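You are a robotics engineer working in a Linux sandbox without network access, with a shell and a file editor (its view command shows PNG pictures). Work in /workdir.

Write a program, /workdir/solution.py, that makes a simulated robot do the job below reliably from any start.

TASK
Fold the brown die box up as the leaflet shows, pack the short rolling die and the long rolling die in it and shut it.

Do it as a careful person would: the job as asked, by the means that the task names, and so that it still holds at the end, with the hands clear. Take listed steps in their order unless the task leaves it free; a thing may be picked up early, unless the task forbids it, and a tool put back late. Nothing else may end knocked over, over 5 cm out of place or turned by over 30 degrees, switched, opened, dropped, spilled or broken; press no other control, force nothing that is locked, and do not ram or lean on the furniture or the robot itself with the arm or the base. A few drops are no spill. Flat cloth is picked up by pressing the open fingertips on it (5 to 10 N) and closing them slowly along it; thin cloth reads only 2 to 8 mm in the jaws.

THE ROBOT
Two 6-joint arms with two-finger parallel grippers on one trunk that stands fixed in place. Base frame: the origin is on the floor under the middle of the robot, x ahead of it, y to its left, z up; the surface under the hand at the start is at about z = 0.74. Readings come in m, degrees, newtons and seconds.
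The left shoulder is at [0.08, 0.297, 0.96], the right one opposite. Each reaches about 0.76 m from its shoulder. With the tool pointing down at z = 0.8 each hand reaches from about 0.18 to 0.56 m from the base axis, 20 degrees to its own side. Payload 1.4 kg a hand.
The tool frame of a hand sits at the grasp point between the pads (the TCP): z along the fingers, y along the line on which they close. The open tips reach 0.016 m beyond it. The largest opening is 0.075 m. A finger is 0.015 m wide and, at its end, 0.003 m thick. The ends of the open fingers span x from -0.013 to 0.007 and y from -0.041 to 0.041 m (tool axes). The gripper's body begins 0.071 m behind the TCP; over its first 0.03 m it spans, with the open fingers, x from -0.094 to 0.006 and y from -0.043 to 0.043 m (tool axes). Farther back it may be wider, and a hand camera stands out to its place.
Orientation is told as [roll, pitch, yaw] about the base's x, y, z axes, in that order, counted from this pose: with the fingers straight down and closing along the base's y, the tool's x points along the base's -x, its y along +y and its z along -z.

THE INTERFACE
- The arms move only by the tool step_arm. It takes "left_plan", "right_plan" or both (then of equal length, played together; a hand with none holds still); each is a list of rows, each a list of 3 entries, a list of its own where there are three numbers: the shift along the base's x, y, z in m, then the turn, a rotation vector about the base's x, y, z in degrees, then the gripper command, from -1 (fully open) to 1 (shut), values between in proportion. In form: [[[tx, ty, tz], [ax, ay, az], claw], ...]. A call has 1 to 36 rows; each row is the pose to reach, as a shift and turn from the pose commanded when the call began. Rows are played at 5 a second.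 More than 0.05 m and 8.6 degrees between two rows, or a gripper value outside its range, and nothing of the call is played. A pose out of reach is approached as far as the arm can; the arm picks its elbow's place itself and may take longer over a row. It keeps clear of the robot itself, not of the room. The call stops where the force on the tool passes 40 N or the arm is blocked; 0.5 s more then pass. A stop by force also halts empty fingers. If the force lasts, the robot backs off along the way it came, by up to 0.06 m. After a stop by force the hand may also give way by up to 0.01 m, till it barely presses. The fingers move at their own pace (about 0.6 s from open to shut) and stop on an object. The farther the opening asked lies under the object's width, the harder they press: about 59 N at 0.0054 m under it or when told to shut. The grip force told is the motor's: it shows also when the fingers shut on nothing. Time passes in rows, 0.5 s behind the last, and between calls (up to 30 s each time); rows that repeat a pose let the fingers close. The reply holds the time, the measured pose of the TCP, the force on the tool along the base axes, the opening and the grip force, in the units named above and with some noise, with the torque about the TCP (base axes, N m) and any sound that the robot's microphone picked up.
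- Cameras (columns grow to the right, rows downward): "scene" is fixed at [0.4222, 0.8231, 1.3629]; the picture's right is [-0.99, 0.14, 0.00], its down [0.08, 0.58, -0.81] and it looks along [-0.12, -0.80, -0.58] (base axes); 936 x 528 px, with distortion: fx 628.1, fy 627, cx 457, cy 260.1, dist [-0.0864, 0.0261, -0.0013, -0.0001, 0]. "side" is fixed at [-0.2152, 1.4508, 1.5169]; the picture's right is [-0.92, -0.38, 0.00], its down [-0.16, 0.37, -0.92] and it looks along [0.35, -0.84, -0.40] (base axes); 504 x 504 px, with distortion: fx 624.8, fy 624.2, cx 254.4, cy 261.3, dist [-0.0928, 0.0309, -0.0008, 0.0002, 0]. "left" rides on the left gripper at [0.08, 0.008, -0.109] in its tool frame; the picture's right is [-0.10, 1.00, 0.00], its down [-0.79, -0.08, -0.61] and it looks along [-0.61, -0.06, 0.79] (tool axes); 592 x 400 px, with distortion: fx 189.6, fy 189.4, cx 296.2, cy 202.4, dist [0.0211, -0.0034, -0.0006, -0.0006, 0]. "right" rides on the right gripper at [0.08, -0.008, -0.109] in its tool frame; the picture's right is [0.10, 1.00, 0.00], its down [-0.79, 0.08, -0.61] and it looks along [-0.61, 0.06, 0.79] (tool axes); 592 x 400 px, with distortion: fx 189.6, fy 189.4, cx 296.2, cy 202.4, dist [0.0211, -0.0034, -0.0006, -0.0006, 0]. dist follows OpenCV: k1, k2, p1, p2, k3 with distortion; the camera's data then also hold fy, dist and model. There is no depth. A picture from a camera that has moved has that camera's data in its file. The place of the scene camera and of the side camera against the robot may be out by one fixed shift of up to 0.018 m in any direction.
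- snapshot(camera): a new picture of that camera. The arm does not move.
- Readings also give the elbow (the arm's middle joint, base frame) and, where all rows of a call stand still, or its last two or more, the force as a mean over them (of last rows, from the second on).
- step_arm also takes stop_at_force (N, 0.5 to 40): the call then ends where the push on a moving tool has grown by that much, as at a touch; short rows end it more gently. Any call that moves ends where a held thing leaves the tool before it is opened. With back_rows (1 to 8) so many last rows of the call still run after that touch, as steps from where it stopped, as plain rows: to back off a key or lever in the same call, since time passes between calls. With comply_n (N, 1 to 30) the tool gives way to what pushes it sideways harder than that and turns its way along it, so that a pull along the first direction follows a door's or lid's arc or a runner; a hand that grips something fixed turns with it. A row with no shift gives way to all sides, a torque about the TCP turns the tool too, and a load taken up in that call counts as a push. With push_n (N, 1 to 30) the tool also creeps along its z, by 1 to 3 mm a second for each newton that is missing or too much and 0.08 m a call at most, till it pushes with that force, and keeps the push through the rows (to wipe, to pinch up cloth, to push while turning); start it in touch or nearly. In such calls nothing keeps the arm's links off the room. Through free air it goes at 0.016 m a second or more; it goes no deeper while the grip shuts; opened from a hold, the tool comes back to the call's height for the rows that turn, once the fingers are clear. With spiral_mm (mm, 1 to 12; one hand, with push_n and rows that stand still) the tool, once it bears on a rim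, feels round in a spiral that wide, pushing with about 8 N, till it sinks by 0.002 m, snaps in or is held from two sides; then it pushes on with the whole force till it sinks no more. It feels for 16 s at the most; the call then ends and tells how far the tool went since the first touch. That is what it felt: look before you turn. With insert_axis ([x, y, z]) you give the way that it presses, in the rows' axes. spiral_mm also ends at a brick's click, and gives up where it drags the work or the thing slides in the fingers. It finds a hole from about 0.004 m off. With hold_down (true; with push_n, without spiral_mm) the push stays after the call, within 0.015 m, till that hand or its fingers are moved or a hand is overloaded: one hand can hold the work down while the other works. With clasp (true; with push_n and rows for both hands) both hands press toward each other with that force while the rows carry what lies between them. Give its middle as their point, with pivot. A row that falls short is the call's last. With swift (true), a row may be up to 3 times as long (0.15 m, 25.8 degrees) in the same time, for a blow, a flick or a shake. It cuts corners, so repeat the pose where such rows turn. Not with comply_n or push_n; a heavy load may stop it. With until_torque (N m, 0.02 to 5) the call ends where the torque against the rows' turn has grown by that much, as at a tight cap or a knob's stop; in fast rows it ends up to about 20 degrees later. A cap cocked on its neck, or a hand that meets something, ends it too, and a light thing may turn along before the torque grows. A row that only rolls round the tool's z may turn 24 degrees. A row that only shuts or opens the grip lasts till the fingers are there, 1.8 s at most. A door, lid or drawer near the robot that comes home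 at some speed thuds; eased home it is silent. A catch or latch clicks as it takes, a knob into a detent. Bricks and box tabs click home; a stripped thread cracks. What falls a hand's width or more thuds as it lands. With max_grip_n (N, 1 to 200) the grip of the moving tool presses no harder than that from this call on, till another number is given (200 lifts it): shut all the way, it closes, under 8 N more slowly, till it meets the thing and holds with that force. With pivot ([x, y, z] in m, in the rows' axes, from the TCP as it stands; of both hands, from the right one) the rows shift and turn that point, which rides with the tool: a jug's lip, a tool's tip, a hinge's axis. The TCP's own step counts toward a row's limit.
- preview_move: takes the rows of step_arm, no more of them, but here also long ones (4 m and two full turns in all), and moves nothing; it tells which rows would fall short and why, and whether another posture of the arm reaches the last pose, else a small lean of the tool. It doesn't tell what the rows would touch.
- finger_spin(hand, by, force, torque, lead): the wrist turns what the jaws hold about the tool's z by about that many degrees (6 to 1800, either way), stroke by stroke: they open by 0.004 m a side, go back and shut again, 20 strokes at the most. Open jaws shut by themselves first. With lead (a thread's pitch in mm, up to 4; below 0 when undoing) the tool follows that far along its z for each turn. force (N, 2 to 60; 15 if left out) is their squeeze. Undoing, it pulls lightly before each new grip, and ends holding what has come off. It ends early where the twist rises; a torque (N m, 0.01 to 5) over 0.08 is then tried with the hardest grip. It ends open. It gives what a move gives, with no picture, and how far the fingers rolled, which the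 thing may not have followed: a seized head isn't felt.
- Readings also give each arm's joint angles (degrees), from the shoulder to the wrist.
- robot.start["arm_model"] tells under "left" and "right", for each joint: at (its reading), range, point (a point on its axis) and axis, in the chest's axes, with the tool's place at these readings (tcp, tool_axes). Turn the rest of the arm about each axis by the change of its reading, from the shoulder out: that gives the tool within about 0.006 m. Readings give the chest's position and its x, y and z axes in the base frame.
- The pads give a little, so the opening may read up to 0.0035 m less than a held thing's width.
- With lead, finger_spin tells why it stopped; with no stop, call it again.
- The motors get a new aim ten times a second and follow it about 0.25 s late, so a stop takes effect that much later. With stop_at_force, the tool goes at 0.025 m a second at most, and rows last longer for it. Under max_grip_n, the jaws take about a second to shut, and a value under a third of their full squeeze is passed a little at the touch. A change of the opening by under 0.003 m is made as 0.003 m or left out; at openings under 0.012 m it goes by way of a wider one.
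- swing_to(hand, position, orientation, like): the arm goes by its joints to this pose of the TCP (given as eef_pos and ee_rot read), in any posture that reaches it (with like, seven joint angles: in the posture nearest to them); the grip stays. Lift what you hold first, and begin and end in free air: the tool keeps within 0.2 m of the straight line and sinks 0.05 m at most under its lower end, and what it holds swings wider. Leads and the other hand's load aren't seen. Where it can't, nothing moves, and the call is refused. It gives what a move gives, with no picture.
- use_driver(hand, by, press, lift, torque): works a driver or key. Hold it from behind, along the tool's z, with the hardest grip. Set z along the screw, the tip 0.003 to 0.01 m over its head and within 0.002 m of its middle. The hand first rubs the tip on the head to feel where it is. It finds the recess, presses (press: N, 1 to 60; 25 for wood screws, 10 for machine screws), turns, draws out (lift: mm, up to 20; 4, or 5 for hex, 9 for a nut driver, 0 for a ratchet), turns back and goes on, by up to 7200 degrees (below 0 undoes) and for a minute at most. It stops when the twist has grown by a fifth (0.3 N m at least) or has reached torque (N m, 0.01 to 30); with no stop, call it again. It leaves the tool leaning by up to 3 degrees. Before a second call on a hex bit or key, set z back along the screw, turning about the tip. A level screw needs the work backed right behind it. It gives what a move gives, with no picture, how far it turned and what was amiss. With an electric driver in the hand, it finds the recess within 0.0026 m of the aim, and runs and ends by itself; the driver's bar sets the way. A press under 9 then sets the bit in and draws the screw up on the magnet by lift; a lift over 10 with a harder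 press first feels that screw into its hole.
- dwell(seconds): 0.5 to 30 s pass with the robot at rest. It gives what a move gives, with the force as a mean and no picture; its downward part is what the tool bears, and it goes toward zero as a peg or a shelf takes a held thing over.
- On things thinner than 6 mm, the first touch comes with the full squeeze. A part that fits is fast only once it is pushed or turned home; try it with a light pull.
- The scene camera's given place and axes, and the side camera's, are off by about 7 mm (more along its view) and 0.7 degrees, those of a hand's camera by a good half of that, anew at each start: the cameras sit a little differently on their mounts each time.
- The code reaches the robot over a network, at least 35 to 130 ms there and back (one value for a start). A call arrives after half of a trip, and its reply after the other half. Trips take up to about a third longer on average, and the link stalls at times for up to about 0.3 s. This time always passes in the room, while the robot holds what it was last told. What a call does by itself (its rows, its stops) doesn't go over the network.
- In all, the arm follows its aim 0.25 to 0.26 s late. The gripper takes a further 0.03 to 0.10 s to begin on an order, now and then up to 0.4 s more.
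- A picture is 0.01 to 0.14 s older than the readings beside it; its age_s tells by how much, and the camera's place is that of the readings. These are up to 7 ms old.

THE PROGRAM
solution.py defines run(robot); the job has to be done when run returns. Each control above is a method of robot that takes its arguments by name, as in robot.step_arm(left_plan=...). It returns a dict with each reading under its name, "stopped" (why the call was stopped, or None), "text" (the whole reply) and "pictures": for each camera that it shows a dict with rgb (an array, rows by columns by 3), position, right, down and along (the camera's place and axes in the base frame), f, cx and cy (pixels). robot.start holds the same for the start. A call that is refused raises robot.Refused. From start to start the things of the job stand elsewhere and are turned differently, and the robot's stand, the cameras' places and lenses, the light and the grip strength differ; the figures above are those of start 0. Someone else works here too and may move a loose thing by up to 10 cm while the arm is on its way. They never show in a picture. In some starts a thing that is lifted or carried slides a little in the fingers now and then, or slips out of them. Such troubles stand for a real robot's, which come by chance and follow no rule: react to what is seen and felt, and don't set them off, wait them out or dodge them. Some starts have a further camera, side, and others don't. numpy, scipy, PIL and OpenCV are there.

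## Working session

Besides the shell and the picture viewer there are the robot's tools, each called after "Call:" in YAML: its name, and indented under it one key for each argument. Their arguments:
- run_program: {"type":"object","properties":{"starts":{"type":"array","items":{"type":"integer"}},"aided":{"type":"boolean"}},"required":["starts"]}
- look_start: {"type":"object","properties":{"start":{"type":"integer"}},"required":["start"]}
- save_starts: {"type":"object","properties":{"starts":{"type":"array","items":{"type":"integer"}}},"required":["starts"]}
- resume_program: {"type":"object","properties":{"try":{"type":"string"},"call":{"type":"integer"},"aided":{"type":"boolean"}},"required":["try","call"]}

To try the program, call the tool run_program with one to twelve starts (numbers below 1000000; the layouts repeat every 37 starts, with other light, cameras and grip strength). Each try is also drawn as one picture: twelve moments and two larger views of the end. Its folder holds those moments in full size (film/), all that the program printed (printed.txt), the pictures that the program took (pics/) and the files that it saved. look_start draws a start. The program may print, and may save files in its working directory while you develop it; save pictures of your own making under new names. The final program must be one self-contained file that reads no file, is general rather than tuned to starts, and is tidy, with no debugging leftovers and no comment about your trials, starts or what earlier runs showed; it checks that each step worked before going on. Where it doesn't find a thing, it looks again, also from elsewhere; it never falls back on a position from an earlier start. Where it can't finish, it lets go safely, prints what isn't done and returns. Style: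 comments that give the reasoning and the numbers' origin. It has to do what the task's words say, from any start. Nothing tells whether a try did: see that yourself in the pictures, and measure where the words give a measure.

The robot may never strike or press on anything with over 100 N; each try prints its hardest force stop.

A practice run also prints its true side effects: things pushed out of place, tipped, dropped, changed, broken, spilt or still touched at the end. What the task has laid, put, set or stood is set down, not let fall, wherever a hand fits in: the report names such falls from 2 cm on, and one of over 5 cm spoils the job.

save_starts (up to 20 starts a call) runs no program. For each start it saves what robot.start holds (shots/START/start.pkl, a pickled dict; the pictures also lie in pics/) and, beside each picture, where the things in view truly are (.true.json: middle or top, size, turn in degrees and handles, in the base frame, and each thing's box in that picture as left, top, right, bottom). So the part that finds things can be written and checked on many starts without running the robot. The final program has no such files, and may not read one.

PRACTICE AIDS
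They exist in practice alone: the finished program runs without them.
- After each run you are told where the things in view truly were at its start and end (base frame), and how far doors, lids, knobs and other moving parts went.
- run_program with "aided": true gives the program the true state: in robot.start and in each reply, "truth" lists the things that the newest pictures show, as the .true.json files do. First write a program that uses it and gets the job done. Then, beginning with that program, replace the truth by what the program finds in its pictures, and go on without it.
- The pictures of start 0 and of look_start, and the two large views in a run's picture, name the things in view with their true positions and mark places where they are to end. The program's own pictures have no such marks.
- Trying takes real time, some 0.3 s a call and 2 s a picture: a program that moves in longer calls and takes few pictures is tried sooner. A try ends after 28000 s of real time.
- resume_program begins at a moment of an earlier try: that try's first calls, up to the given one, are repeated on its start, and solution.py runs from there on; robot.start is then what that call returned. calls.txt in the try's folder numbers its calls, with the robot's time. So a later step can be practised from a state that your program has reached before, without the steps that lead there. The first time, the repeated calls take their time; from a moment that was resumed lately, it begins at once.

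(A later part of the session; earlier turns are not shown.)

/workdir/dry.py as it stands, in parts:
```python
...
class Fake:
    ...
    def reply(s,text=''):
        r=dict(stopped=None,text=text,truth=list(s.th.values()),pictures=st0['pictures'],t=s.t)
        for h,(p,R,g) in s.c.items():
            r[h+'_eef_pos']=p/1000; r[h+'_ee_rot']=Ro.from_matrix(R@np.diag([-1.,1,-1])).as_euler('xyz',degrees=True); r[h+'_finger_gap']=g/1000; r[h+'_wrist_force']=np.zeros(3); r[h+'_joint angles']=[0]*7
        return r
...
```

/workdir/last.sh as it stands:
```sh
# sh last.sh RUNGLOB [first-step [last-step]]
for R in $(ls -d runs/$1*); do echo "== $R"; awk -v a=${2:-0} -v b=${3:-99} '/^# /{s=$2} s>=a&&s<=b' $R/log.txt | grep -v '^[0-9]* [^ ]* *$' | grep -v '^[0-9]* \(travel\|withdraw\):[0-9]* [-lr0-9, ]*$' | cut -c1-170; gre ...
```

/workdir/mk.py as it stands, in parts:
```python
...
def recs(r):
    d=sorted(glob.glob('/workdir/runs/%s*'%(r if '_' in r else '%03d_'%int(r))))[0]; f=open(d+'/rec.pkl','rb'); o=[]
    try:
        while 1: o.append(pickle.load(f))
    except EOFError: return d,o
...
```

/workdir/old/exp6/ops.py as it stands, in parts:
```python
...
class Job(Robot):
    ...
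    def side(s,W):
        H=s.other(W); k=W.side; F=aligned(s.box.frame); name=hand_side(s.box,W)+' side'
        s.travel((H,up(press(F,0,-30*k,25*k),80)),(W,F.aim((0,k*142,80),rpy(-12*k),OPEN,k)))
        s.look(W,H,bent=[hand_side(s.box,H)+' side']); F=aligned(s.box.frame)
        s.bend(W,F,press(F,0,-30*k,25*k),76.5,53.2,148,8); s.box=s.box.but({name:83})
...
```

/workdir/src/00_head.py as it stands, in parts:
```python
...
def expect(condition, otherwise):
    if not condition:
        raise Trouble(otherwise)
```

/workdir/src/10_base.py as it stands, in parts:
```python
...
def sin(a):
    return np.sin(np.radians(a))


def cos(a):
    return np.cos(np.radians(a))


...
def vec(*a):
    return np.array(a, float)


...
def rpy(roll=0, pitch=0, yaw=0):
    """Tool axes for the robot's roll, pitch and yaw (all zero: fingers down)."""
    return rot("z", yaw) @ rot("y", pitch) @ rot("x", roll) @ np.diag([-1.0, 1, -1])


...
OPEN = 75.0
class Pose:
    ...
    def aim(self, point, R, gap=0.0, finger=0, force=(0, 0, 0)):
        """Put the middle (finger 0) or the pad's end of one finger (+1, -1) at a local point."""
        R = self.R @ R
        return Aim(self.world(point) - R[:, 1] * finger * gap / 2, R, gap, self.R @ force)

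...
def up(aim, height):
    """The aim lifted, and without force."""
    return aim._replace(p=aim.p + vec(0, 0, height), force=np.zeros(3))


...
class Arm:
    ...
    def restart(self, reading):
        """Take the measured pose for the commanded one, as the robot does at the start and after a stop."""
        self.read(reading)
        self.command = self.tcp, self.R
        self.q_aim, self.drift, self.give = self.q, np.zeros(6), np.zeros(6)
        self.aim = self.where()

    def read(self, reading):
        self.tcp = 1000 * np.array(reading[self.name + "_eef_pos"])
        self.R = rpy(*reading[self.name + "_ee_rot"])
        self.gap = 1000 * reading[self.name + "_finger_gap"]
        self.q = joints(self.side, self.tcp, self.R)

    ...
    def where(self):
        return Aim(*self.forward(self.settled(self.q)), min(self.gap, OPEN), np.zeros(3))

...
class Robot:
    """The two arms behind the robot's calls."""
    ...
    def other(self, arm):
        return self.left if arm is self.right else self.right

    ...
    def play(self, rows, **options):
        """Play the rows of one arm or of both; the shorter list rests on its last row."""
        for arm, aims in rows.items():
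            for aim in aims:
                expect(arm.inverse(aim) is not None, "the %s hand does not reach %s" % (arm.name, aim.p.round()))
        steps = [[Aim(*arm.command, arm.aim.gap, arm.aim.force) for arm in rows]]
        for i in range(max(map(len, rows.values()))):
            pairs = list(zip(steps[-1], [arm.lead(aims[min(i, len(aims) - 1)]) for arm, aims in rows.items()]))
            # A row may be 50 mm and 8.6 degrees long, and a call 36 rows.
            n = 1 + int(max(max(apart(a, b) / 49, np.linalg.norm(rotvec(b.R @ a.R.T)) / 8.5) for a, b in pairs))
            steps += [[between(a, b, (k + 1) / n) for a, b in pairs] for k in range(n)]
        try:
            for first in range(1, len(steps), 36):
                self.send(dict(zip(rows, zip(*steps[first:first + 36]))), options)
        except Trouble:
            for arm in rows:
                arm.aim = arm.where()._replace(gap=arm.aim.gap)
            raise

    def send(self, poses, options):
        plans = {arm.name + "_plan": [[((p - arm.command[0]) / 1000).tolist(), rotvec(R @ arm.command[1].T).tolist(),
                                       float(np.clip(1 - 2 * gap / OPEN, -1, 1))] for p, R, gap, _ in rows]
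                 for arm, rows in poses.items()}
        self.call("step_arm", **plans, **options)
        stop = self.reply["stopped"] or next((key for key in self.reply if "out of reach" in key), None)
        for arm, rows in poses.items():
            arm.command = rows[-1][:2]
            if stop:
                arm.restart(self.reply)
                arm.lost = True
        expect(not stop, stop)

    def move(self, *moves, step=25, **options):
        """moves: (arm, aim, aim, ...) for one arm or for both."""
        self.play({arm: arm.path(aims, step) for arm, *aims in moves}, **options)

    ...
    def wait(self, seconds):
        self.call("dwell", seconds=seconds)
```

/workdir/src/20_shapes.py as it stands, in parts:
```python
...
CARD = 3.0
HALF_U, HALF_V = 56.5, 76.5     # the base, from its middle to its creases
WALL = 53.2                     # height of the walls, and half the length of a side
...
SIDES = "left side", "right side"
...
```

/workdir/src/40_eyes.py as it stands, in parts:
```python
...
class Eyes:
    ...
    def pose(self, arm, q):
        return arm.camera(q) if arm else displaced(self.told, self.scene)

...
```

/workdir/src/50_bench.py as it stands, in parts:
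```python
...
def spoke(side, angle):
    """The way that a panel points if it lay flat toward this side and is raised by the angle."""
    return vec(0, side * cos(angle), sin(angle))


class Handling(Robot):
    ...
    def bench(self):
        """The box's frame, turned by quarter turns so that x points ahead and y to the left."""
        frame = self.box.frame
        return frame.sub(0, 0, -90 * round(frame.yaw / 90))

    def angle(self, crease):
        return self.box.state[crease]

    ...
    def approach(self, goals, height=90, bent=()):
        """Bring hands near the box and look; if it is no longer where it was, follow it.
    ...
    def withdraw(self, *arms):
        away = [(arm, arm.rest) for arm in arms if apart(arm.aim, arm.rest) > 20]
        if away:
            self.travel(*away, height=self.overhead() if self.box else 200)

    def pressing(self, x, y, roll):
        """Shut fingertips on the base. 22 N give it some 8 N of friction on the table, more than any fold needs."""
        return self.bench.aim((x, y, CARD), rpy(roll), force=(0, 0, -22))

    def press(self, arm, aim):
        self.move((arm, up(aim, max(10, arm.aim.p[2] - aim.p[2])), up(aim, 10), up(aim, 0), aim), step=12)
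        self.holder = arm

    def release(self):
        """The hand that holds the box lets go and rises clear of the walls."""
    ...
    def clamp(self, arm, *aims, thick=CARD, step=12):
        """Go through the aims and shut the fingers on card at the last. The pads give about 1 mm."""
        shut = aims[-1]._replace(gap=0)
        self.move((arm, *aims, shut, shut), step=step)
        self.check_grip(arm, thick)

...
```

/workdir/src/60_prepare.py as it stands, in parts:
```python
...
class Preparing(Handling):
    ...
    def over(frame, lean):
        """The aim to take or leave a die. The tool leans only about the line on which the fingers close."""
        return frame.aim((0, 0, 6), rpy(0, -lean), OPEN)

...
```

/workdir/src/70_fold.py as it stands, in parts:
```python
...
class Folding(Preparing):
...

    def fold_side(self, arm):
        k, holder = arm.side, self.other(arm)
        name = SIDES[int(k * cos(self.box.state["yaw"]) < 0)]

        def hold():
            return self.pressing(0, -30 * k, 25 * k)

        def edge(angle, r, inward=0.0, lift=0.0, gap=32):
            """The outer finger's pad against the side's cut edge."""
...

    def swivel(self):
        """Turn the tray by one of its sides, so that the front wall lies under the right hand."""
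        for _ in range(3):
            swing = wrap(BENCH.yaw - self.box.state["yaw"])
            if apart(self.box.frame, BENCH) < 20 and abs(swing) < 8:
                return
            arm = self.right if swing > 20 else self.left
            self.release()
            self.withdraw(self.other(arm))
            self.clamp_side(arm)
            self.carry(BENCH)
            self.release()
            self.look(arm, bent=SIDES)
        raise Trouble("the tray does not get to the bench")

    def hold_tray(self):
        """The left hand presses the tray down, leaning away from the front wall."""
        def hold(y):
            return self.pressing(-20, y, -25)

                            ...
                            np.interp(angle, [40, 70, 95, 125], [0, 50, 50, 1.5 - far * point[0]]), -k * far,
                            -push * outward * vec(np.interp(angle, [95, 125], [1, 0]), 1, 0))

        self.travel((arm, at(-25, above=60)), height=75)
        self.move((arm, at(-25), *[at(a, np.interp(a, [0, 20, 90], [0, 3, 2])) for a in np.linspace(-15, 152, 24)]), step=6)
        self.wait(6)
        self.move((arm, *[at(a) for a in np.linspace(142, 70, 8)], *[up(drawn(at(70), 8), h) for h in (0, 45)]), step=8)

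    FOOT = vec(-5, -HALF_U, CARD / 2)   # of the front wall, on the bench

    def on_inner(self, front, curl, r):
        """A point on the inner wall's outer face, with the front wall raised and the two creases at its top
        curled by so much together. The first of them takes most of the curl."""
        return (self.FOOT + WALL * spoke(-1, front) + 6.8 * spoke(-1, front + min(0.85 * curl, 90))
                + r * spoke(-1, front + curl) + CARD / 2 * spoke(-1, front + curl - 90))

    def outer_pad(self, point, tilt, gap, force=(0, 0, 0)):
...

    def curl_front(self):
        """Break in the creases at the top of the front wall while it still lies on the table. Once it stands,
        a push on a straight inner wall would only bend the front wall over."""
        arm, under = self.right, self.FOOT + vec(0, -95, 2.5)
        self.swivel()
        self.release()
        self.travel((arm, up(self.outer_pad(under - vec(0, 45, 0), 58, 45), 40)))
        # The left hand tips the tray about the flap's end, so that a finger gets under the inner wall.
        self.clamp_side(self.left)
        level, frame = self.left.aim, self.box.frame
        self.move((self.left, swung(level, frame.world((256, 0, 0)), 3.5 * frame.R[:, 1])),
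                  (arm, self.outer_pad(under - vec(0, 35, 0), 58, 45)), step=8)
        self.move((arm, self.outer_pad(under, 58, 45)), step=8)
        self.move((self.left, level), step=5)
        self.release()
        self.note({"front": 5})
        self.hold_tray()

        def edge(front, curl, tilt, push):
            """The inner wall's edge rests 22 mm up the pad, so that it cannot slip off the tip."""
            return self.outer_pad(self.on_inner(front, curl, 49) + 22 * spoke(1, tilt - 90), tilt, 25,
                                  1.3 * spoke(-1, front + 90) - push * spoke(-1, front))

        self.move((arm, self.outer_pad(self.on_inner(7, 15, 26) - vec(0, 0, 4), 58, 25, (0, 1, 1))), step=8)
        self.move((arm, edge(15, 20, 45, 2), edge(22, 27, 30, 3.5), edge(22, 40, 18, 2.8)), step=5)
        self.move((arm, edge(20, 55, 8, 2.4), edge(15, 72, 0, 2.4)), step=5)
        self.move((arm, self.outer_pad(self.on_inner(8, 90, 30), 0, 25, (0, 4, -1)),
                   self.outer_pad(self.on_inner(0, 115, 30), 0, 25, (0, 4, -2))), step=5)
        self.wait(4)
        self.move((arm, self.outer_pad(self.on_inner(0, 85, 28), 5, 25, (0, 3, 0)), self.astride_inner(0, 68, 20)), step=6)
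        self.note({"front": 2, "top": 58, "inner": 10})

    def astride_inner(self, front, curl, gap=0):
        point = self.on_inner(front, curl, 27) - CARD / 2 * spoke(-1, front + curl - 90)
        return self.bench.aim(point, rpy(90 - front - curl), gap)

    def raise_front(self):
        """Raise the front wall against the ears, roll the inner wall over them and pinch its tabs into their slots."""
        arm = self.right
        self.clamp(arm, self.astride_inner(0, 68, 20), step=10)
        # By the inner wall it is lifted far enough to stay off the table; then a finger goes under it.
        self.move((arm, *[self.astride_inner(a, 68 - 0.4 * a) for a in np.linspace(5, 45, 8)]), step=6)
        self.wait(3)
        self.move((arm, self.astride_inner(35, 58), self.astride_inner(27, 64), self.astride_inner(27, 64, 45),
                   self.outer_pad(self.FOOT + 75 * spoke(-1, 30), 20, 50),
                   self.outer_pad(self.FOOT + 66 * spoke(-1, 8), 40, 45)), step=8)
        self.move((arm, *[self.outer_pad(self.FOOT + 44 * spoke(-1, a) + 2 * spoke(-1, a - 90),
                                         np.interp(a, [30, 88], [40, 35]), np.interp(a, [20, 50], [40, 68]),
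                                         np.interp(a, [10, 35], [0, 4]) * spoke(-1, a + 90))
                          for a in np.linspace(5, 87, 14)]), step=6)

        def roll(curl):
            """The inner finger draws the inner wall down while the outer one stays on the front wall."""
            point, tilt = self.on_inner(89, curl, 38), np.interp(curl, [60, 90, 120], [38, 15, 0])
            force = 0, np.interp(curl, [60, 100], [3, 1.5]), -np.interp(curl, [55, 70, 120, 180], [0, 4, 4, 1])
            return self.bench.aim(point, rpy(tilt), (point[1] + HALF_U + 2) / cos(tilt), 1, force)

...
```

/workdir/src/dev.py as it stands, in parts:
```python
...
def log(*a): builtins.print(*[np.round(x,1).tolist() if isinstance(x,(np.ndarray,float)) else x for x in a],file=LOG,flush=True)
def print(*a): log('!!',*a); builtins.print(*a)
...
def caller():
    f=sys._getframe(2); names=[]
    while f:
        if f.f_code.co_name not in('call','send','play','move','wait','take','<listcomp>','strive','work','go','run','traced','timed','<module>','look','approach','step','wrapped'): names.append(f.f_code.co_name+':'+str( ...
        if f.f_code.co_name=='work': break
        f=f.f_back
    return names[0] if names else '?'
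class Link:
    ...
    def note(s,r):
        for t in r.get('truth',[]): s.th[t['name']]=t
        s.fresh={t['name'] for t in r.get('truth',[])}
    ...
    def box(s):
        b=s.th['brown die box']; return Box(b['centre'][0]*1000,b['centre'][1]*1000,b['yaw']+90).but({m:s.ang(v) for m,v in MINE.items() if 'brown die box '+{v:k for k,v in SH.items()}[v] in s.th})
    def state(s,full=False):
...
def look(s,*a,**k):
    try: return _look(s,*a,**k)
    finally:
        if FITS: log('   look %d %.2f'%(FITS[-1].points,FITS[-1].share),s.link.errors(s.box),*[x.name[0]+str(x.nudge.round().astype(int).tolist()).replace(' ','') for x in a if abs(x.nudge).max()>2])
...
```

```bash
cd /workdir; sh last.sh 042_start0 6; sh last.sh 042_start13 6; sh last.sh 042_start18 7 | head -40;  sh last.sh 042_start9 7 | head -40
```

```text
== runs/042_start0
# 6 fold in the front ears t=231
   look 373 0.98 x+3
118 clamp:3 g2.0 @=396,40,0,7,0
119 carry:3 g2.0 @=388,-1,1,90,0
120 release:7 r-1,-1,-4 
   look 359 0.96 x+3 y+3
   look 422 0.93 x+3
128 press:1 l-2,-3,5 
   look 335 0.96  r[0,0,3]
133 fold_ear:15 Rs=80 Rf=134
134 fold_ear:15 Rs=83 Rf=153
136 fold_ear:17 Rs=79 Rf=90
138 fold_ear:15  stopped in row 12 (right hand): the force on the tool passed its limit at 40 N (the readings are from after the stop); the command
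!! Could not fold in the front ears: stopped in row 12 (right hand): the force on the tool passed its limit at 40 N (the readings are from after the stop); the commanded 
139 free:8 r-4,-1,-1 
143 release:4 l42,-64,73 
144 rise:1 l42,-63,72 
# 6 fold in the front ears t=313
   look 404 0.98 x+3
149 hold_tray:7 l41,-63,76 
150 press:1 l1,-8,13 
   look 335 0.94 y+3 r[0,0,3]
155 fold_ear:15 Lf=2 @=429,16,1,101,0
156 fold_ear:15 r3,6,3 
   look 339 0.95 y+4 Lf+84 r[-1,0,3]
   look 328 0.96 y+4 Rf-5 r[-1,0,2]
!! STOP a front ear is not folded in
== runs/042_start13
# 6 fold in the front ears t=262
   look 301 1.00 y+4
131 clamp:3 g2.1 @=409,41,0,179,0
132 carry:3 g2.1 Rs=84 @=393,-7,1,89,0
133 release:7 Rs=82
   look 323 0.94 y+4
   look 399 0.91 y+4
140 press:1 l-2,-2,6 
   look 310 0.94  r[1,0,3]
145 fold_ear:15 Rf=134
146 fold_ear:15 Rf=152
148 fold_ear:17 Rf=89
150 fold_ear:15 Lf=130
151 fold_ear:15 Lf=152
153 fold_ear:17 Ls=80 Lf=89
   look 320 0.95 y+3 r[0,0,3]
# 7 crease the inner wall t=347
   look 319 0.95 
162 clamp:3 g2.1 @=391,-7,0,89,0
163 curl_front:10 l-1,4,-8 g2.1 r-4,1,0 @=392,-1,8,89,3
165 curl_front:13 g2.1 F=4 @=392,-2,2,89,1
166 release:7 F=2
   look 364 0.91 
171 press:1 l-2,-2,4 T=2 @=392,-1,0,89,0
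172 curl_front:23 F=10 T=6 I=5
173 curl_front:24 r-1,2,4 F=36 T=11 I=10
174 curl_front:25 r-1,-6,9 T=21 I=14
175 curl_front:26 r4,9,-1 F=58 I=7
177 curl_front:29 r1,4,0 F=30 T=13 I=3
# 8 raise and lock the front wall t=396
178 clamp:3 r1,9,4 g2.4 F=26 T=25 I=13
179 raise_front:5 r1,7,-10 g2.4 F=62 T=22 I=9
181 raise_front:7 F=33 T=11 I=1
182 raise_front:10 Lf=92 Rf=93 F=91
183 raise_front:24 r0,0,9 Rf=91
184 raise_front:27 r-1,0,27 g2.8 Lf=89 F=89 T=7 I=-2
185 raise_front:29 Rf=89
186 raise_front:30 r-1,-9,-2 F=78 T=17 I=1
!! Could not raise and lock the front wall: the tabs have not clicked home.
187 free:8 r2,-4,0 F=48
# 8 raise and lock the front wall t=444
193 clamp:3 @=393,1,0,89,0
!! STOP the right hand holds 0.0 mm, not 3
== runs/042_start18
# 7 crease the inner wall t=353
   look 256 0.99 y+3
158 clamp:3 g2.2 
159 curl_front:10 l-2,3,-4 g2.2 Rs=78 @=385,-3,12,90,4
161 curl_front:13 g2.2 Rs=80 F=4 T=2 I=2 @=389,-4,3,90,1
   look 304 0.93 y+4
167 press:1 l-4,-2,2 F=6 @=388,-4,0,90,0
168 curl_front:23 F=11 T=6 I=5
169 curl_front:24 r1,9,4 F=42 T=9 I=8
170 curl_front:25 r3,9,4 F=57
171 curl_front:26 r6,16,-2 F=68 T=6 I=5
173 curl_front:29 r1,7,2 F=36 T=4
# 8 raise and lock the front wall t=402
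174 clamp:3 r1,12,5 g3.1 F=33 T=13 I=16
175 raise_front:5 r0,9,-10 g2.8 F=67 T=10 I=14
177 raise_front:7 F=36 T=1 I=5
178 raise_front:10 Lf=94 Rf=94 F=91
179 raise_front:24 r-1,0,11 Lf=90 Rf=90 T=-1
180 raise_front:27 r0,-1,28 g3.1 F=88 I=-1
182 raise_front:30 r1,-9,-2 Lf=88 F=80 T=9 I=5
!! Could not raise and lock the front wall: the tabs have not clicked home.
183 free:8 r3,-5,-2 F=48
184 rise:1 r2,-5,-2 
# 8 raise and lock the front wall t=450
189 clamp:3 @=389,-1,1,91,0
!! STOP the right hand holds 0.0 mm, not 3
== runs/042_start9
# 7 crease the inner wall t=339
   look 366 0.96 y-6
153 clamp:3 g2.2 @=384,5,0,89,0
154 curl_front:10 l-2,2,-4 g1.9 @=384,8,11,90,4
156 curl_front:13 g1.9 F=4 T=2 I=2 @=386,7,2,90,1
158 travel:2 F=2
   look 367 0.94 y-4 l[0,-3,0]
162 press:1 l-1,-3,4 F=4 @=386,8,0,90,0
163 curl_front:23 F=10 T=6 I=5
164 curl_front:24 r-2,4,4 F=37 T=10 I=9
165 curl_front:25 r-2,-6,9 T=18 I=14
166 curl_front:26 r-2,-5,2 F=35 T=43 I=10
168 curl_front:29 F=20 T=24 I=3
# 8 raise and lock the front wall t=388
169 clamp:3 r-1,7,3 g2.2 F=18 T=36 I=11
170 raise_front:5 r-1,2,-8 g2.2 F=52 T=34 I=8
172 raise_front:7 F=20 T=21 I=2
173 raise_front:10 Lf=94 Rf=95 F=91
174 raise_front:24 r-1,-1,9 Lf=91 Rf=89 F=87
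175 raise_front:27 r-1,-5,27 g6.7 Rf=87 F=78
177 raise_front:30 r1,-7,-3 F=76
!! Could not raise and lock the front wall: the tabs have not clicked home.
178 free:8 F=46 T=23
# 8 raise and lock the front wall t=431
!! STOP the right hand holds 0.0 mm, not 3
```

```bash
cd /workdir; sed -n '/^13[5-9] /,/^150 /p' runs/042_start0/log.txt | cut -c1-250; sed -n 137,150p runs/042_start0/calls.txt | cut -c1-300; ls runs/042_start0/film
```

```text
135 fold_ear:16 
136 fold_ear:17 Rs=79 Rf=90
137 travel:2 
138 fold_ear:15  stopped in row 12 (right hand): the force on the tool passed its limit at 40 N (the readings are from after the stop); the command
!! Could not fold in the front ears: stopped in row 12 (right hand): the force on the tool passed its limit at 40 N (the readings are from after the stop); the commanded pose is now the measured one.
139 free:8 r-4,-1,-1 
140 rise:1 
141 regain:3 
142 travel:2 
143 release:4 l42,-64,73 
144 rise:1 l42,-63,72 
145 travel:2 l41,-67,73 
# 6 fold in the front ears t=313
146 travel:2 l42,-65,74 
   look 404 0.98 x+3
149 hold_tray:7 l41,-63,76 
150 press:1 l1,-8,13 
137 297.5 s step_arm
138 300.4 s step_arm
139 302.3 s step_arm
140 303.3 s step_arm
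141 304.7 s swing_to
142 305.8 s step_arm
143 310.2 s step_arm
144 311.0 s step_arm
145 313.7 s step_arm
146 316.5 s step_arm
147 316.6 s snapshot
148 316.6 s snapshot
149 318.7 s step_arm
150 323.0 s step_arm
00_0s.png
01_26s.png
02_45s.png
03_86s.png
04_102s.png
05_131s.png
06_156s.png
07_182s.png
08_222s.png
09_289s.png
10_349s.png
11_358s.png
```

```bash
cd /workdir; cat old/exp6/ops.py 2>/dev/null | head -5; ls old/exp6 old/src_039 old/src_ctx6; cat runs/029*/log.txt | cut -c1-200 | tail -50
```

```text
WORLD=Frame(0,0,0)
def up(a,h): return a._replace(p=a.p+[0,0,h],force=np.zeros(3))
def park(arm,gap=OPEN): return WORLD.aim((280,370*arm.side,200),rpy(0,0,20*arm.side),gap)
def aligned(box): return box.sub(0,0,-90*round(box.yaw/90))
def press(F,x,y,lean,N=22,side=0): return F.aim((x,y,3),rpy(lean),0,0,(0,side,-N))
old/exp6:
e10.py
e11.py
e5.py
e6.py
e7.py
e8.py
e9.py
ops.py

old/src_039:
10_base.py
20_shapes.py
30_sight.py
40_eyes.py
dev.py
e10.py
e11.py
e5.py
e6.py
e7.py
e8.py
e9.py
ops.py

old/src_ctx6:
10_base.py
20_shapes.py
30_sight.py
40_eyes.py
dev.py
e10.py
e11.py
e5.py
e6.py
e7.py
e8.py
e9.py
ops.py
93 . r0,-1,-3 Ls=80 Rs=82 Lf=87 Rf=87 Lb=-5 Rb=-7 @=389,-3,0 d90 t0 short=347,418,0 y-179 long=344,-415,0 y0
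94 . r0,-2,-3 
95 slide l-3,-6,6 r-1,-1,2 
96 prise r0,-3,0 F=12 T=15 I=14
97 . F=13 @=390,-2,0 d90 t0
98 off l-4,-5,5 r-3,-1,-1 F=1 T=0 I=0
99 under r5,-21,-10 
100 curl r6,3,8 F=0 T=56 I=20
101 curl r6,6,11 T=72
102 curl r7,29,8 T=120 I=18
103 . T=122 I=17
104 off r0,-2,-1 T=65 I=7
105 clamp r0,2,1 g2 T=59 I=8
gap 1.9
106 raise r-1,-3,-7 g2 F=33 T=58 I=6 @=389,-2,0 d90 t0
107 . 
108 off r-1,-1,-1 F=12 T=63
109 lift r2,4,3 Ls=81 Lf=100 Rf=98 F=89 T=61
110 roll r1,3,-7 Ls=88 Rs=88 Lf=97 Rf=94 F=88 T=83 I=10
111 roll r1,4,-2 Ls=90 Rs=90 Lf=91 Rf=91 F=89 T=98 I=17
112 roll r2,3,7 F=90 I=35
113 roll r1,6,12 g15 Ls=89 Rs=89 Lf=90 Rf=90 F=89 T=80 I=87
114 lock r1,6,11 g14 F=90 T=78 I=90
115 . T=75 I=94
```

```bash
cd /workdir; cat > t.py <<'E'
from lib import *
import mk
d,o=mk.recs('042_start0')
for e in o:
    if 136<=e['n']<=143 or 154<=e['n']<=156:
        r=e['r']; print(e['n'],e['tag'],*[(k[:1]+k[-6:],r[k]) for k in('left_eef_pos','left_wrist_force','right_eef_pos','right_ee_rot','right_wrist_force')])
E
python3 t.py; grep -n "def front\|def curl\|def ear" -A32 old/exp6/ops.py | sed -n 1,120p | cut -c1-230
```

```text
136 fold_ear:17 ('lef_pos', [0.3624, 0.0415, 0.7519]) ('l_force', [0.1, -0.1, 27.4]) ('ref_pos', [0.4683, -0.0901, 0.8264]) ('ree_rot', [10.2, -38.8, 83.4]) ('r_force', [3.6, 2.0, -4.3])
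137 travel:2 ('lef_pos', [0.3625, 0.0414, 0.7519]) ('l_force', [-1.4, 0.5, 27.8]) ('ref_pos', [0.2734, -0.106, 0.8142]) ('ree_rot', [-21.8, -37.1, 103.3]) ('r_force', [0.5, -1.9, 2.4])
138 fold_ear:15 ('lef_pos', [0.3646, 0.0338, 0.759]) ('l_force', [2.6, -0.1, -0.3]) ('ref_pos', [0.2891, -0.1049, 0.7565]) ('ree_rot', [-23.0, -37.3, 103.7]) ('r_force', [-1.4, 1.1, 0.2])
139 free:8 ('lef_pos', [0.3656, 0.0354, 0.7578]) ('l_force', [1.4, -0.6, 1.2]) ('ref_pos', [0.273, -0.1402, 0.7935]) ('ree_rot', [-21.8, -37.6, 103.2]) ('r_force', [3.4, 4.1, -4.3])
140 rise:1 ('lef_pos', [0.3656, 0.0354, 0.7578]) ('l_force', [2.2, -0.1, 1.2]) ('ref_pos', [0.274, -0.1399, 0.8453]) ('ree_rot', [-22.1, -37.7, 103.6]) ('r_force', [-0.4, 1.7, -4.8])
141 regain:3 ('lef_pos', [0.3655, 0.0354, 0.7578]) ('l_force', [1.7, 0.3, 2.2]) ('ref_pos', [0.2983, -0.3678, 0.959]) ('ree_rot', [0.2, 0.0, -19.5]) ('r_force', [-7.2, 1.4, -4.0])
142 travel:2 ('lef_pos', [0.3656, 0.0355, 0.7578]) ('l_force', [1.5, -0.1, 0.9]) ('ref_pos', [0.2728, -0.3733, 0.9559]) ('ree_rot', [-1.4, -0.5, -20.6]) ('r_force', [4.3, -0.4, 1.8])
143 release:4 ('lef_pos', [0.413, 0.0173, 0.9164]) ('l_force', [-6.5, -0.3, -3.4]) ('ref_pos', [0.2726, -0.3732, 0.9558]) ('ree_rot', [-1.4, -0.4, -20.6]) ('r_force', [3.7, -0.3, 2.1])
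154 travel:2 ('lef_pos', [0.3645, 0.0363, 0.759]) ('l_force', [-1.3, 0.3, 1.0]) ('ref_pos', [0.2729, -0.1072, 0.8145]) ('ree_rot', [-21.6, -36.9, 103.1]) ('r_force', [-0.6, 0.8, 3.1])
155 fold_ear:15 ('lef_pos', [0.3641, 0.0365, 0.7585]) ('l_force', [-0.8, 0.0, 1.2]) ('ref_pos', [0.3231, -0.0352, 0.7802]) ('ree_rot', [-12.5, -40.5, 98.5]) ('r_force', [-0.6, -1.8, 0.6])
156 fold_ear:15 ('lef_pos', [0.3641, 0.0365, 0.7585]) ('l_force', [-1.2, 0.5, 1.1]) ('ref_pos', [0.3197, -0.0283, 0.7783]) ('ree_rot', [-12.4, -40.1, 98.2]) ('r_force', [-0.9, -1.8, 2.5])
95:    def ear_frame(s,k,far):
96-        """origin at the foot of the ear's crease, z along it"""
97-        a=s.box.state['right side' if far>0 else 'left side']
98-        return s.box.frame.sub(0,0,-90).at((far*HALF_V,k*WALL,1.5),rot('y',far*(90-a)))
99:    def ear(s,W,far,end=152,hold=6):
100-        k=W.side; R=rpy(0,-40,-90*k); r=36; f=-k*far; E=s.ear_frame(k,far)
101-        def at(a,t=0,w=28):
102-            n=vec(far*cos(a),k*sin(a),0); e=vec(-far*sin(a),k*cos(a),0)
103-            p=r*e+1.5*n+[far*np.interp(a,[70,110],[6,0]),k*5.4,w]
104-            gap=np.interp(a,[95,125],[50,1.5-far*p[0]])
105-            return E.aim(p,R,gap,f,-t*n*[np.interp(a,[95,125],[1,0]),1,0])
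106-        s.travel((W,at(-22,0,75)),height=75)
107-        s.tag('ear'); s.move((W,at(-22),*[at(a,np.interp(a,[0,20],[0,2])) for a in np.linspace(-15,end,20)]),step=6)
108-        s.wait(hold)
109-        s.tag('e-back'); s.move((W,*[at(a) for a in np.linspace(end-10,65,8)],at(60,0,75)),step=8)
110-        s.box=s.box.but({'%s %s ear'%('right' if far>0 else 'left','front' if k<0 else 'back'):90})
111:    def front(s):
112-        W,H=s.right,s.left; F=s.box.frame.sub(0,0,-90); x=-5; hold=H.aim
113-        e=lambda a: vec(0,-cos(a),sin(a)); hinge=vec(x,-HALF_U,1.5)
114-        def spot(f,b,r=36): return hinge+WALL*e(f)+6.8*e(f+min(.85*b,90))+r*e(f+b)+1.5*e(f+b-90)
115-        outer=lambda p,tilt,gap,force=(0,0,0): F.aim(p,rpy(tilt),gap,-1,force)
116-        def clamp(f,b,gap=0,r=27): return F.aim(spot(f,b,r)-1.5*e(f+b-90),rpy(90-f-b),gap)
117-        s.travel((W,F.aim((x,-177,60),rpy(12),32,-1)),height=80)
118-        s.prise(W,H,F,HALF_U,109,5,2.2,28,x)
119-        s.tag('under'); s.move((W,outer(hinge+(0,-128,25),58,25),outer(hinge+(0,-125,0),58,25),outer(hinge+(0,-120,0),58,25,(0,0,-1.5)),outer(hinge+(0,-95,0),58,25,(0,1,-1)),outer(spot(7,15,26)-(0,0,4),58,25,(0,1,1))),step=8)
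120-        edge=lambda f,b,tilt,N: outer(spot(f,b,49)+22*vec(0,sin(tilt),-cos(tilt)),tilt,25,-N*e(f)+1.3*e(f+90))
121-        s.tag('curl'); s.move((W,edge(15,20,45,2),edge(22,27,30,3.5),edge(22,40,18,2.8)),step=5)
122-        s.tag('curl'); s.move((W,edge(20,55,8,2.4),edge(15,72,0,2.4)),step=5)
123-        s.tag('curl'); s.move((W,outer(spot(8,90,30),0,25,(0,4,-1)),outer(spot(0,115,30),0,25,(0,4,-2))),step=5); s.wait(4)
124-        s.tag('off'); s.move((W,outer(spot(0,85,28),5,25,(0,3,0)),clamp(0,68,20)),step=6)
125-        s.tag('clamp'); s.move((W,clamp(0,68),clamp(0,68),clamp(0,68)),step=10); log('gap',W.gap)
126-        s.tag('raise'); s.move((W,*[clamp(f,68-f*.4) for f in np.linspace(5,45,8)]),step=6); s.wait(3)
127-        s.tag('off'); s.move((W,clamp(35,58),clamp(27,64),clamp(27,64,45),outer(hinge+75*e(30),20,50),outer(hinge+66*e(8),40,45)),step=8)
128-        def lift(f): return outer(hinge+44*e(f)+2*e(f-90),np.interp(f,[30,88],[40,35]),np.interp(f,[20,50],[40,68]),np.interp(f,[10,35],[0,4])*e(f+90))
129-        s.tag('lift'); s.move((W,*[lift(f) for f in np.linspace(5,87,14)]),step=6)
130-        def roll(b):
131-            p=spot(89,b,38); tilt=np.interp(b,[60,90,120],[38,15,0]); gap=(p[1]+58.5)/cos(tilt)
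132-            return F.aim(p,rpy(tilt),gap,1,(0,np.interp(b,[60,100,180],[3,1.5,1.5]),-np.interp(b,[55,70,120,180],[0,4,4,1])))
133-        s.tag('roll'); s.move((W,*[roll(b) for b in np.linspace(55,140,16)]),step=5)
134-        at=lambda z,gap,fz,fy=0: F.aim((x,-58.5,z),rpy(),gap,-1,(0,fy,fz))
135-        s.tag('lock'); s.move((W,at(16,34,-4,1.5),at(10,24,-6),at(5,22,-9),at(7,22,0),at(8,14,1),at(8,0,1),at(8,0,1)),step=4); log(W.gap); s.wait(1)
136-        s.tag('free'); s.move((W,at(8,14,0),at(8,14,0),at(8,30,0),at(80,30,0)),step=8)
137-        s.locked()
138-    def locked(s): s.put(front=90,top=85,inner=95,**{'left side':89,'right side':89,'left front ear':90,'right front ear':90})
139-    def take_vise(s):
140-        W,H=s.right,s.left; b=s.box
141-        s.tag('vise'); s.move((W,vise(b,35,0,-20),vise(b,35,0),vise(b,0,0),vise(b,0,0),vise(b)),step=10); log('gap',W.gap)
142-        s.move((H,up(H.aim,0),H.aim._replace(p=H.aim.p+(0,50,90),force=np.zeros(3))),step=15)
143-    def back(s):
```

```bash
cd /workdir
cat dry.py | cut -c1-260
```

```text
"""dry run of solution.py on an ideal robot: reach, row limits, arm-to-arm clearance"""
import numpy as np,pickle,os,sys,copy
from geo import truth
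src=open('solution.py').read(); S=[int(a) for a in sys.argv[1:] if a.isdigit()] or [22]; V='v' in sys.argv; DATA={n:(truth(n),pickle.load(open('shots/%d/start.pkl'%n,'rb'))) for n in S}
os.makedirs('/tmp/dry',exist_ok=True); os.chdir('/tmp/dry')
G={'__name__':'sol'}; exec(compile(src,'solution.py','exec'),G)
from scipy.spatial.transform import Rotation as Ro
def seg(a,b,r,n): return [(*(np.array(a)+t*(np.array(b)-a)),r) for t in np.linspace(0,1,n)]
def hand(gap):
    s=seg([-44,0,-166],[-44,0,-110],33,4)+seg([80,0,-109],[80,0,-109],22,1)+seg([0,0,-140],[70,0,-115],8,5)
    for x in (-79,-55,-33,-9): s+=seg([x,-30,-86],[x,30,-86],17,4)
    for f in (-1,1):
        for d,x0,t in ((3,-9,3),(12,-17,5),(25,-28,7),(38,-38,10),(50,-49,14),(65,-65,19)): s+=seg([2-t/4,f*(gap+t)/2,16-d],[x0,f*(gap+t)/2,16-d],t/2+1,2+d//10)
    return np.array(s)
def spheres(side,p,R,gap):
    q=G['joints'](side,p,R); pts,ax=G['chain'](side,q)[:2]; h=hand(gap); h[:,:3]=h[:,:3]@R.T+p
    return np.vstack([h,seg(pts[1],pts[2],38,8),seg(pts[2],pts[3],35,9),seg(pts[3],pts[4],36,4),seg(pts[4],pts[4]+68*ax[4],32,4)]),q
def body(S): S=np.vstack([S[:-25],S[-17:]]); return min((np.hypot(S[:,0]+60,S[:,1])-S[:,3]-45).min(),(np.hypot(np.maximum(S[:,0]-160,0),np.maximum(S[:,2]-855,0))-S[:,3]-15).min())
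def part(k,n): return 'wrist' if k<4 else 'cam' if k<10 else 'body' if k<26 else 'finger' if k<n-25 else 'upper' if k<n-17 else 'fore' if k<n-8 else 'link' if k<n-4 else 'motor'
class Fake:
    class Refused(Exception): pass
    def __init__(s):
        s.th=copy.deepcopy(th0); s.t=0; s.c={h:[np.array(st0[h+'_eef_pos'])*1000,G['rpy'](*st0[h+'_ee_rot']),75] for h in('left','right')}
        if G['STATE']:
            n,s.th,arms,_,_=pickle.loads(G['STATE'])
            for d in pickle.loads(arms)['arms']: s.c[d['name']]=[*d['command'],max(d['aim'][2],0)]
        s.start=s.reply()
    def setbox(s,f): s.th['brown die box']={**s.th['brown die box'],'centre':[f.p[0]/1000,f.p[1]/1000,.741],'yaw':f.yaw-90}
    def reply(s,text=''):
        r=dict(stopped=None,text=text,truth=list(s.th.values()),pictures=st0['pictures'],t=s.t)
        for h,(p,R,g) in s.c.items():
            r[h+'_eef_pos']=p/1000; r[h+'_ee_rot']=Ro.from_matrix(R@np.diag([-1.,1,-1])).as_euler('xyz',degrees=True); r[h+'_finger_gap']=g/1000; r[h+'_wrist_force']=np.zeros(3); r[h+'_joint angles']=[0]*7
        return r
    def step_arm(s,**k):
        c0=dict(s.c); plans={h:k[h+'_plan'] for h in s.c if h+'_plan' in k}; cl=1e9; mg=1e9; low=1e9
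        for i in range(len(list(plans.values())[0])):
            for h,pl in plans.items():
                t,a,g=pl[i]; n=[c0[h][0]+np.array(t)*1000,G['turn'](a)@c0[h][1],37.5*(1-g)]
                if np.linalg.norm(n[0]-s.c[h][0])>50 or np.linalg.norm(G['rotvec'](n[1]@s.c[h][1].T))>8.6: print('ROW TOO LONG',i,h,np.linalg.norm(n[0]-s.c[h][0]),np.linalg.norm(G['rotvec'](n[1]@s.c[h][1].T)))
                s.c[h]=n
            (A,qa),(B,qb)=spheres(1,*s.c['left']),spheres(-1,*s.c['right'])
            D=np.linalg.norm(A[:,None,:3]-B[None,:,:3],axis=2)-A[:,None,3]-B[None,:,3]
            if D.min()<cl: cl=D.min(); who='/'.join(part(k,len(A)) for k in np.unravel_index(D.argmin(),D.shape))+'@%d'%i
            for S in A,B:
                d=body(S)
                if d<cl: cl=d; who='BODY'
            for h,q in(('left',qa),('right',qb)):
                if h in plans: mg=min(mg,(q-G['LIMITS'][0]).min(),(G['LIMITS'][1]-q).min())
        s.t+=.2*(i+1)+.6; return s.reply('clear %d margin %d %s T%d'%(cl,mg,who,s.t))
    def dwell(s,seconds): s.t+=seconds; return s.reply()
    def snapshot(s,camera): return s.reply()
    def patch(s,G,L,j):
        H,P=G['Handling'],G['Preparing']
        H.look=lambda *a,**k:0; P.follow=lambda *a:0; H.check_grip=staticmethod(lambda *a:0); G['Robot'].strive=lambda s,*m,**k:(s.move(*[(x[0],x[1]._replace(force=x[1].force+3*x[2])) for x in m],step=6),[0,0])[1]
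        ex=G['expect']; G['expect']=lambda c,m: ex(c or 'reach' not in str(m),m)
        def survey(s,views):
            ps=[G['Picture'](st0['pictures'][c]) for c in('left','right','scene')]
            if s.box is None: s.box=G['Box'](*(L.box().state[k] for k in('x','y','yaw')))
            s.eyes.take=lambda arm=None: ps[2]; s.eyes.sight=lambda *a: True; s.eyes.calibrate=lambda: s.box; s.find_blank=lambda: (s.withdraw(*s.arms),ps)[1]
            try: G['_survey'](s,views)
            except G['Trouble'] as e:
                if 'clearly' not in str(e): raise
            for p in ps: p.dies=lambda: [G['Die'](t['centre'][0]*1000,t['centre'][1]*1000,t['yaw'],64 if 'short' in n else 80) for n,t in L.th.items() if 'rolling' in n]
            return ps
        P.survey=survey
        rel=H.release
        def release(s):
            if s.holder is not None and s.holder.aim.force[2]>-15: s.holder.gap=3
            rel(s)
        H.release=release
import re
for n in S:
    th0,st0=DATA[n]; G={'__name__':'sol'}; exec(compile(src,'solution.py','exec'),G); G['FAILS']=0
    G['run'](Fake()); o=[]; T=''
    for l in open('log.txt'):
        m=re.search(r'clear (-?\d+) margin (-?\d+) (\S+) (T\d+)',l)
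        if m: T=m[4]
        if m and(V or int(m[1])<22 or int(m[2])<3): o.append(' '.join(l.split()[:2])+' c%s m%s %s'%m.groups()[:3])
        elif l[:2]=='!!' or 'place' in l and len(S)>1: o.append(l.strip()[l.find('place') if 'place' in l else 0:])
    print(n,T,' | '.join(o))
```

```bash
cd /workdir; mkdir -p old/src_042; cp src/*.py old/src_042/; python3 - <<'E'
import re
def sub(f,a,b):
    s=open(f).read(); assert s.count(a)==1,(f,a,s.count(a)); open(f,'w').write(s.replace(a,b))
f='src/10_base.py'
sub(f,'''        self.q_aim, self.drift, self.give = self.q, np.zeros(6), np.zeros(6)
        self.aim = self.where()
''','''        self.drift, self.give = np.zeros(6), np.zeros(6)
        self.stay()

    def stay(self):
        """Aim at where the hand is, and keep hold of what it grips."""
        self.q_aim, self.aim = self.q, self.where()._replace(gap=0 if self.grip > 3 else min(self.gap, OPEN))
''')
sub(f,'''        self.gap = 1000 * reading[self.name + "_finger_gap"]
''','''        self.gap, self.grip = 1000 * reading[self.name + "_finger_gap"], reading[self.name + "_gripper_force"]
''')
sub(f,'''                arm.aim = arm.where()._replace(gap=arm.aim.gap)
''','''                arm.stay()
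''')
sub(f,'''            arm.command = rows[-1][:2]
            if stop:
                arm.restart(self.reply)
                arm.lost = True
''','''            arm.command = rows[-1][:2]
        for arm in self.arms if stop else ():
            arm.restart(self.reply)
            arm.lost = True
''')
sub('dry.py',"r[h+'_wrist_force']=np.zeros(3);","r[h+'_wrist_force']=np.zeros(3); r[h+'_gripper_force']=0;")
f='src/70_fold.py'; s=open(f).read()
a=s.index('    def fold_side'); b=s.index('    def swivel')
s=s[:a]+'''    def fold_up(self, arm, hold, name, foot, length, end, tilt, seconds):
        """Fold a flat panel up from this arm's side while the other hand presses at `hold()`. Its crease lies `foot`
        from the middle of the base. It is held at the angle `end` for some seconds, with the tool at that tilt."""
        k, holder, r = arm.side, self.other(arm), length - 1

        def edge(angle, r, inward=0.0, lift=0.0, gap=32):
            """The outer finger's pad against the cut edge."""
            return self.bench.aim(vec(0, k * foot, 0) + r * spoke(k, angle), rpy(-12 * k), gap, k,
                                  lift * spoke(k, angle + 90) - inward * spoke(k, angle))

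        def behind(angle, push=0.0, r=43):
            """Shut fingertips on the outer face."""
            point = vec(0, k * (foot + 4 * sin(angle)), CARD / 2 - 2 * cos(angle)) + r * spoke(k, angle)
            return self.bench.aim(point, rpy(-k * np.interp(angle, [30, 90], [40, tilt])), force=push * spoke(k, angle + 90))

        self.approach(lambda: [(holder, up(hold(), 80)), (arm, up(edge(0, r + 13, gap=OPEN), 80))], bent=[name])
        self.press(holder, hold())
        held = holder.aim
        for _ in range(4):
            if self.angle(name) > 14:
                break
            # No finger gets under card that lies flat. But a pad that is pressed against the edge with 10 N lifts
            # it by friction. The tip first feels for the table, so that it meets the edge at its full height.
            # If the edge slips off, it stays raised a little, and that gives the next go a better hold.
            self.move((arm, up(edge(0, r + 13), 20)))
            self.move((arm, edge(0, r + 12), edge(0, r + 12, 1, -4), edge(0, r, 3.5, -3), edge(0, r, 10, -2)),
                      (holder, held._replace(force=held.force + self.bench.R @ vec(0, 4.5 * k, 0))), step=4)
            self.move((arm, *[edge(a, r, np.interp(a, [25, 45], [10, 6.5]), min(4, 0.21 * a))
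                              for a in np.linspace(0, 45, 14)[1:]]), step=8)
            self.wait(3)
            self.move((arm, edge(34, r, 2), up(edge(0, r + 13), 30), up(edge(0, r + 17, gap=0), 33)), (holder, held), step=6)
            self.note({name: 22})
            self.look(arm, bent=[name])
        expect(self.angle(name) > 14, "the card does not come off the table")
        self.move((arm, up(behind(5, r=r + 16), 25)))
        self.move((arm, behind(5, r=r + 14), behind(5),
                   *[behind(a, np.interp(a, [10, 40], [0, 3.5])) for a in np.linspace(8, end, int(end / 7))]), step=6)
        self.wait(seconds)
        rest = 0.56 * end
        self.move((arm, *[behind(a, np.interp(a, [rest + 6, end], [0, 3])) for a in np.linspace(end - 5, rest - 16, 8)],
                   up(behind(rest - 24, r=r + 3), 40)), step=8)
        self.note({name: rest})
        self.release()
        self.look(arm, holder, bent=[name])
        expect(self.angle(name) > rest - 11, "it springs back to %.0f degrees" % self.angle(name))

    def fold_side(self, arm):
        """A side stops at 142 degrees, where its ears meet the front and back walls."""
        name = SIDES[int(arm.side * cos(self.box.state["yaw"]) < 0)]
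        self.fold_up(arm, lambda: self.pressing(0, -30 * arm.side, rpy(25 * arm.side)), name, HALF_V, WALL, 148, 25, 8)

'''+s[b:]
s=s.replace("return self.pressing(-20, y, -25)","return self.pressing(-20, y, rpy(-25))")
a=s.index('    FOOT = vec'); b=s.index('        def roll(curl)')
s=s[:a]+'''    def curl_front(self):
        """Break in the crease at the top of the front wall while the left hand holds that wall on the table, from
        between the ears. Once the wall stands, a push on a straight inner wall would only bend both over."""
        self.swivel()
        self.withdraw(self.right)
        self.release()
        self.fold_up(self.right, lambda: self.pressing(0, -HALF_U - 18, rpy(0, -43, -90)), "top",
                     HALF_U + WALL, 56, 120, 45, 5)

    def raise_front(self):
        """Raise the front wall against the ears, roll the inner wall over them and pinch its tabs into their slots."""
        arm, foot = self.right, vec(-5, -HALF_U, CARD / 2)

        def on_inner(front, curl, r, face=1):
            """A point on the inner wall's outer face, with the front wall raised and the two creases at its top
            curled by so much together. The first of them takes most of the curl."""
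            return (foot + WALL * spoke(-1, front) + 6.8 * spoke(-1, front + min(0.85 * curl, 90))
                    + r * spoke(-1, front + curl) + face * CARD / 2 * spoke(-1, front + curl - 90))

        def astride(front, curl, gap=0, r=27):
            return self.bench.aim(on_inner(front, curl, r, 0), rpy(90 - front - curl), gap)

        def outer_pad(point, tilt, gap, force=(0, 0, 0)):
            return self.bench.aim(point, rpy(tilt), gap, -1, force)

        self.swivel()
        self.approach(lambda: [(arm, outer_pad(foot + vec(0, -110, 110), 20, OPEN))], height=110, bent=[("front", "top")])
        self.hold_tray()
        if self.angle("front") < 12:
            # By the inner wall it is lifted far enough to stay off the table; then a finger goes under it.
            curl = self.angle("top")
            self.clamp(arm, astride(0, curl, 35, 70), astride(0, curl, 35), step=10)
            self.move((arm, *[astride(a, curl - 0.4 * a) for a in np.linspace(5, 45, 8)]), step=6)
            self.wait(3)
            self.move((arm, astride(35, curl - 10), astride(27, curl - 4), astride(27, curl - 4, 45),
                       outer_pad(foot + 75 * spoke(-1, 30), 20, 50)), step=8)
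        self.move((arm, outer_pad(foot + 75 * spoke(-1, 8), 40, 45),
                   *[outer_pad(foot + 44 * spoke(-1, a) + 2 * spoke(-1, a - 90), np.interp(a, [30, 88], [40, 35]),
                               np.interp(a, [20, 50], [40, 68]), np.interp(a, [10, 35], [0, 4]) * spoke(-1, a + 90))
                     for a in np.linspace(5, 87, 14)]), step=6)

'''+s[b:]
s=s.replace("self.on_inner(","on_inner(").replace("self.outer_pad(self.FOOT","outer_pad(foot")
open(f,'w').write(s)
sub('src/50_bench.py','''    def pressing(self, x, y, roll):''','''    def pressing(self, x, y, R):''')
sub('src/50_bench.py','''(x, y, CARD), rpy(roll), force''','''(x, y, CARD), R, force''')
E
cat > x1.py <<'E'
_send2=Robot.send
def send(s,poses,options):
    try: _send2(s,poses,options)
    finally:
        if caller().startswith('fold_ear:'): log('      F',s.reply['left_wrist_force'],s.reply['right_wrist_force'],s.right.q.round())
Robot.send=send
E
sed -i "s/'send','play'/'send','play','<lambda>'/" src/dev.py
python3 mk.py; python3 dry.py 0 13
```

```text
0 T754 ce [395.0, 40.0] 0 | 91 travel:2 c5 m21 finger/finger@21 | 92 press:1 c13 m57 finger/finger@1 | 130 fold_ear:15 c19 m42 finger/body@2 | 204 shut:42 c17 m40 finger/finger@1 | 205 shut:44 c13 m41 finger/finger@1 | 206 shut:44 c9 m43 finger/finger@1 | 207 shut:44 c8 m46 finger/finger@0
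13 T754 ce [395.0, 40.0] 180 | 89 travel:2 c5 m21 finger/finger@21 | 90 press:1 c13 m57 finger/finger@1 | 128 fold_ear:15 c19 m42 finger/body@2 | 202 shut:42 c17 m40 finger/finger@1 | 203 shut:44 c13 m41 finger/finger@1 | 204 shut:44 c9 m43 finger/finger@1 | 205 shut:44 c8 m46 finger/finger@0
```

```bash
cd /workdir; sed -i 's/up(edge(0, r + 13, gap=OPEN), 80)/up(edge(0, r + 40, gap=OPEN), 80)/' src/70_fold.py; python3 mk.py; python3 dry.py 0 v | tr '|' '\n' | sed -n '/^ 9[0-9] /p;/^ 1[01][0-9] /p' | tr '\n' '|'; python3 mk.py fails=1 x1.py 042_start0 6
```

```text
 90 release:4 c57 m50 BODY | 91 travel:2 c31 m21 finger/finger@21 | 92 press:1 c39 m57 finger/finger@1 | 93 fold_up:24 c103 m45 BODY | 94 fold_up:25 c46 m54 body/finger@14 | 95 fold_up:27 c39 m52 motor/finger@7 | 97 fold_up:30 c72 m51 motor/finger@0 | 98 fold_up:34 c103 m47 BODY | 99 fold_up:35 c76 m40 body/finger@26 | 101 fold_up:39 c81 m42 motor/finger@0 | 102 release:4 c76 m52 finger/finger@11 | 103 travel:2 c79 m37 finger/finger@9 | 104 travel:2 c77 m46 finger/finger@0 | 105 hold_tray:7 c108 m50 BODY | 106 press:1 c54 m56 BODY | 107 clamp:3 c54 m40 BODY | 108 raise_front:23 c54 m29 BODY | 110 raise_front:25 c54 m32 BODY | 111 raise_front:27 c48 m46 motor/finger@28 | 112 raise_front:41 c36 m36 motor/body@13 | 113 raise_front:44 c45 m40 motor/body@0 | 115 raise_front:47 c44 m27 motor/body@2 | 116 travel:2 c54 m24 BODY | 117 clamp:3 c54 m52 BODY | 118 clamp_front:8 c54 m63 BODY | 119 release:4 c36 m50 motor/motor@11 |/workdir/runs/042_start0 call 113 fold_side:46 snapshot
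```

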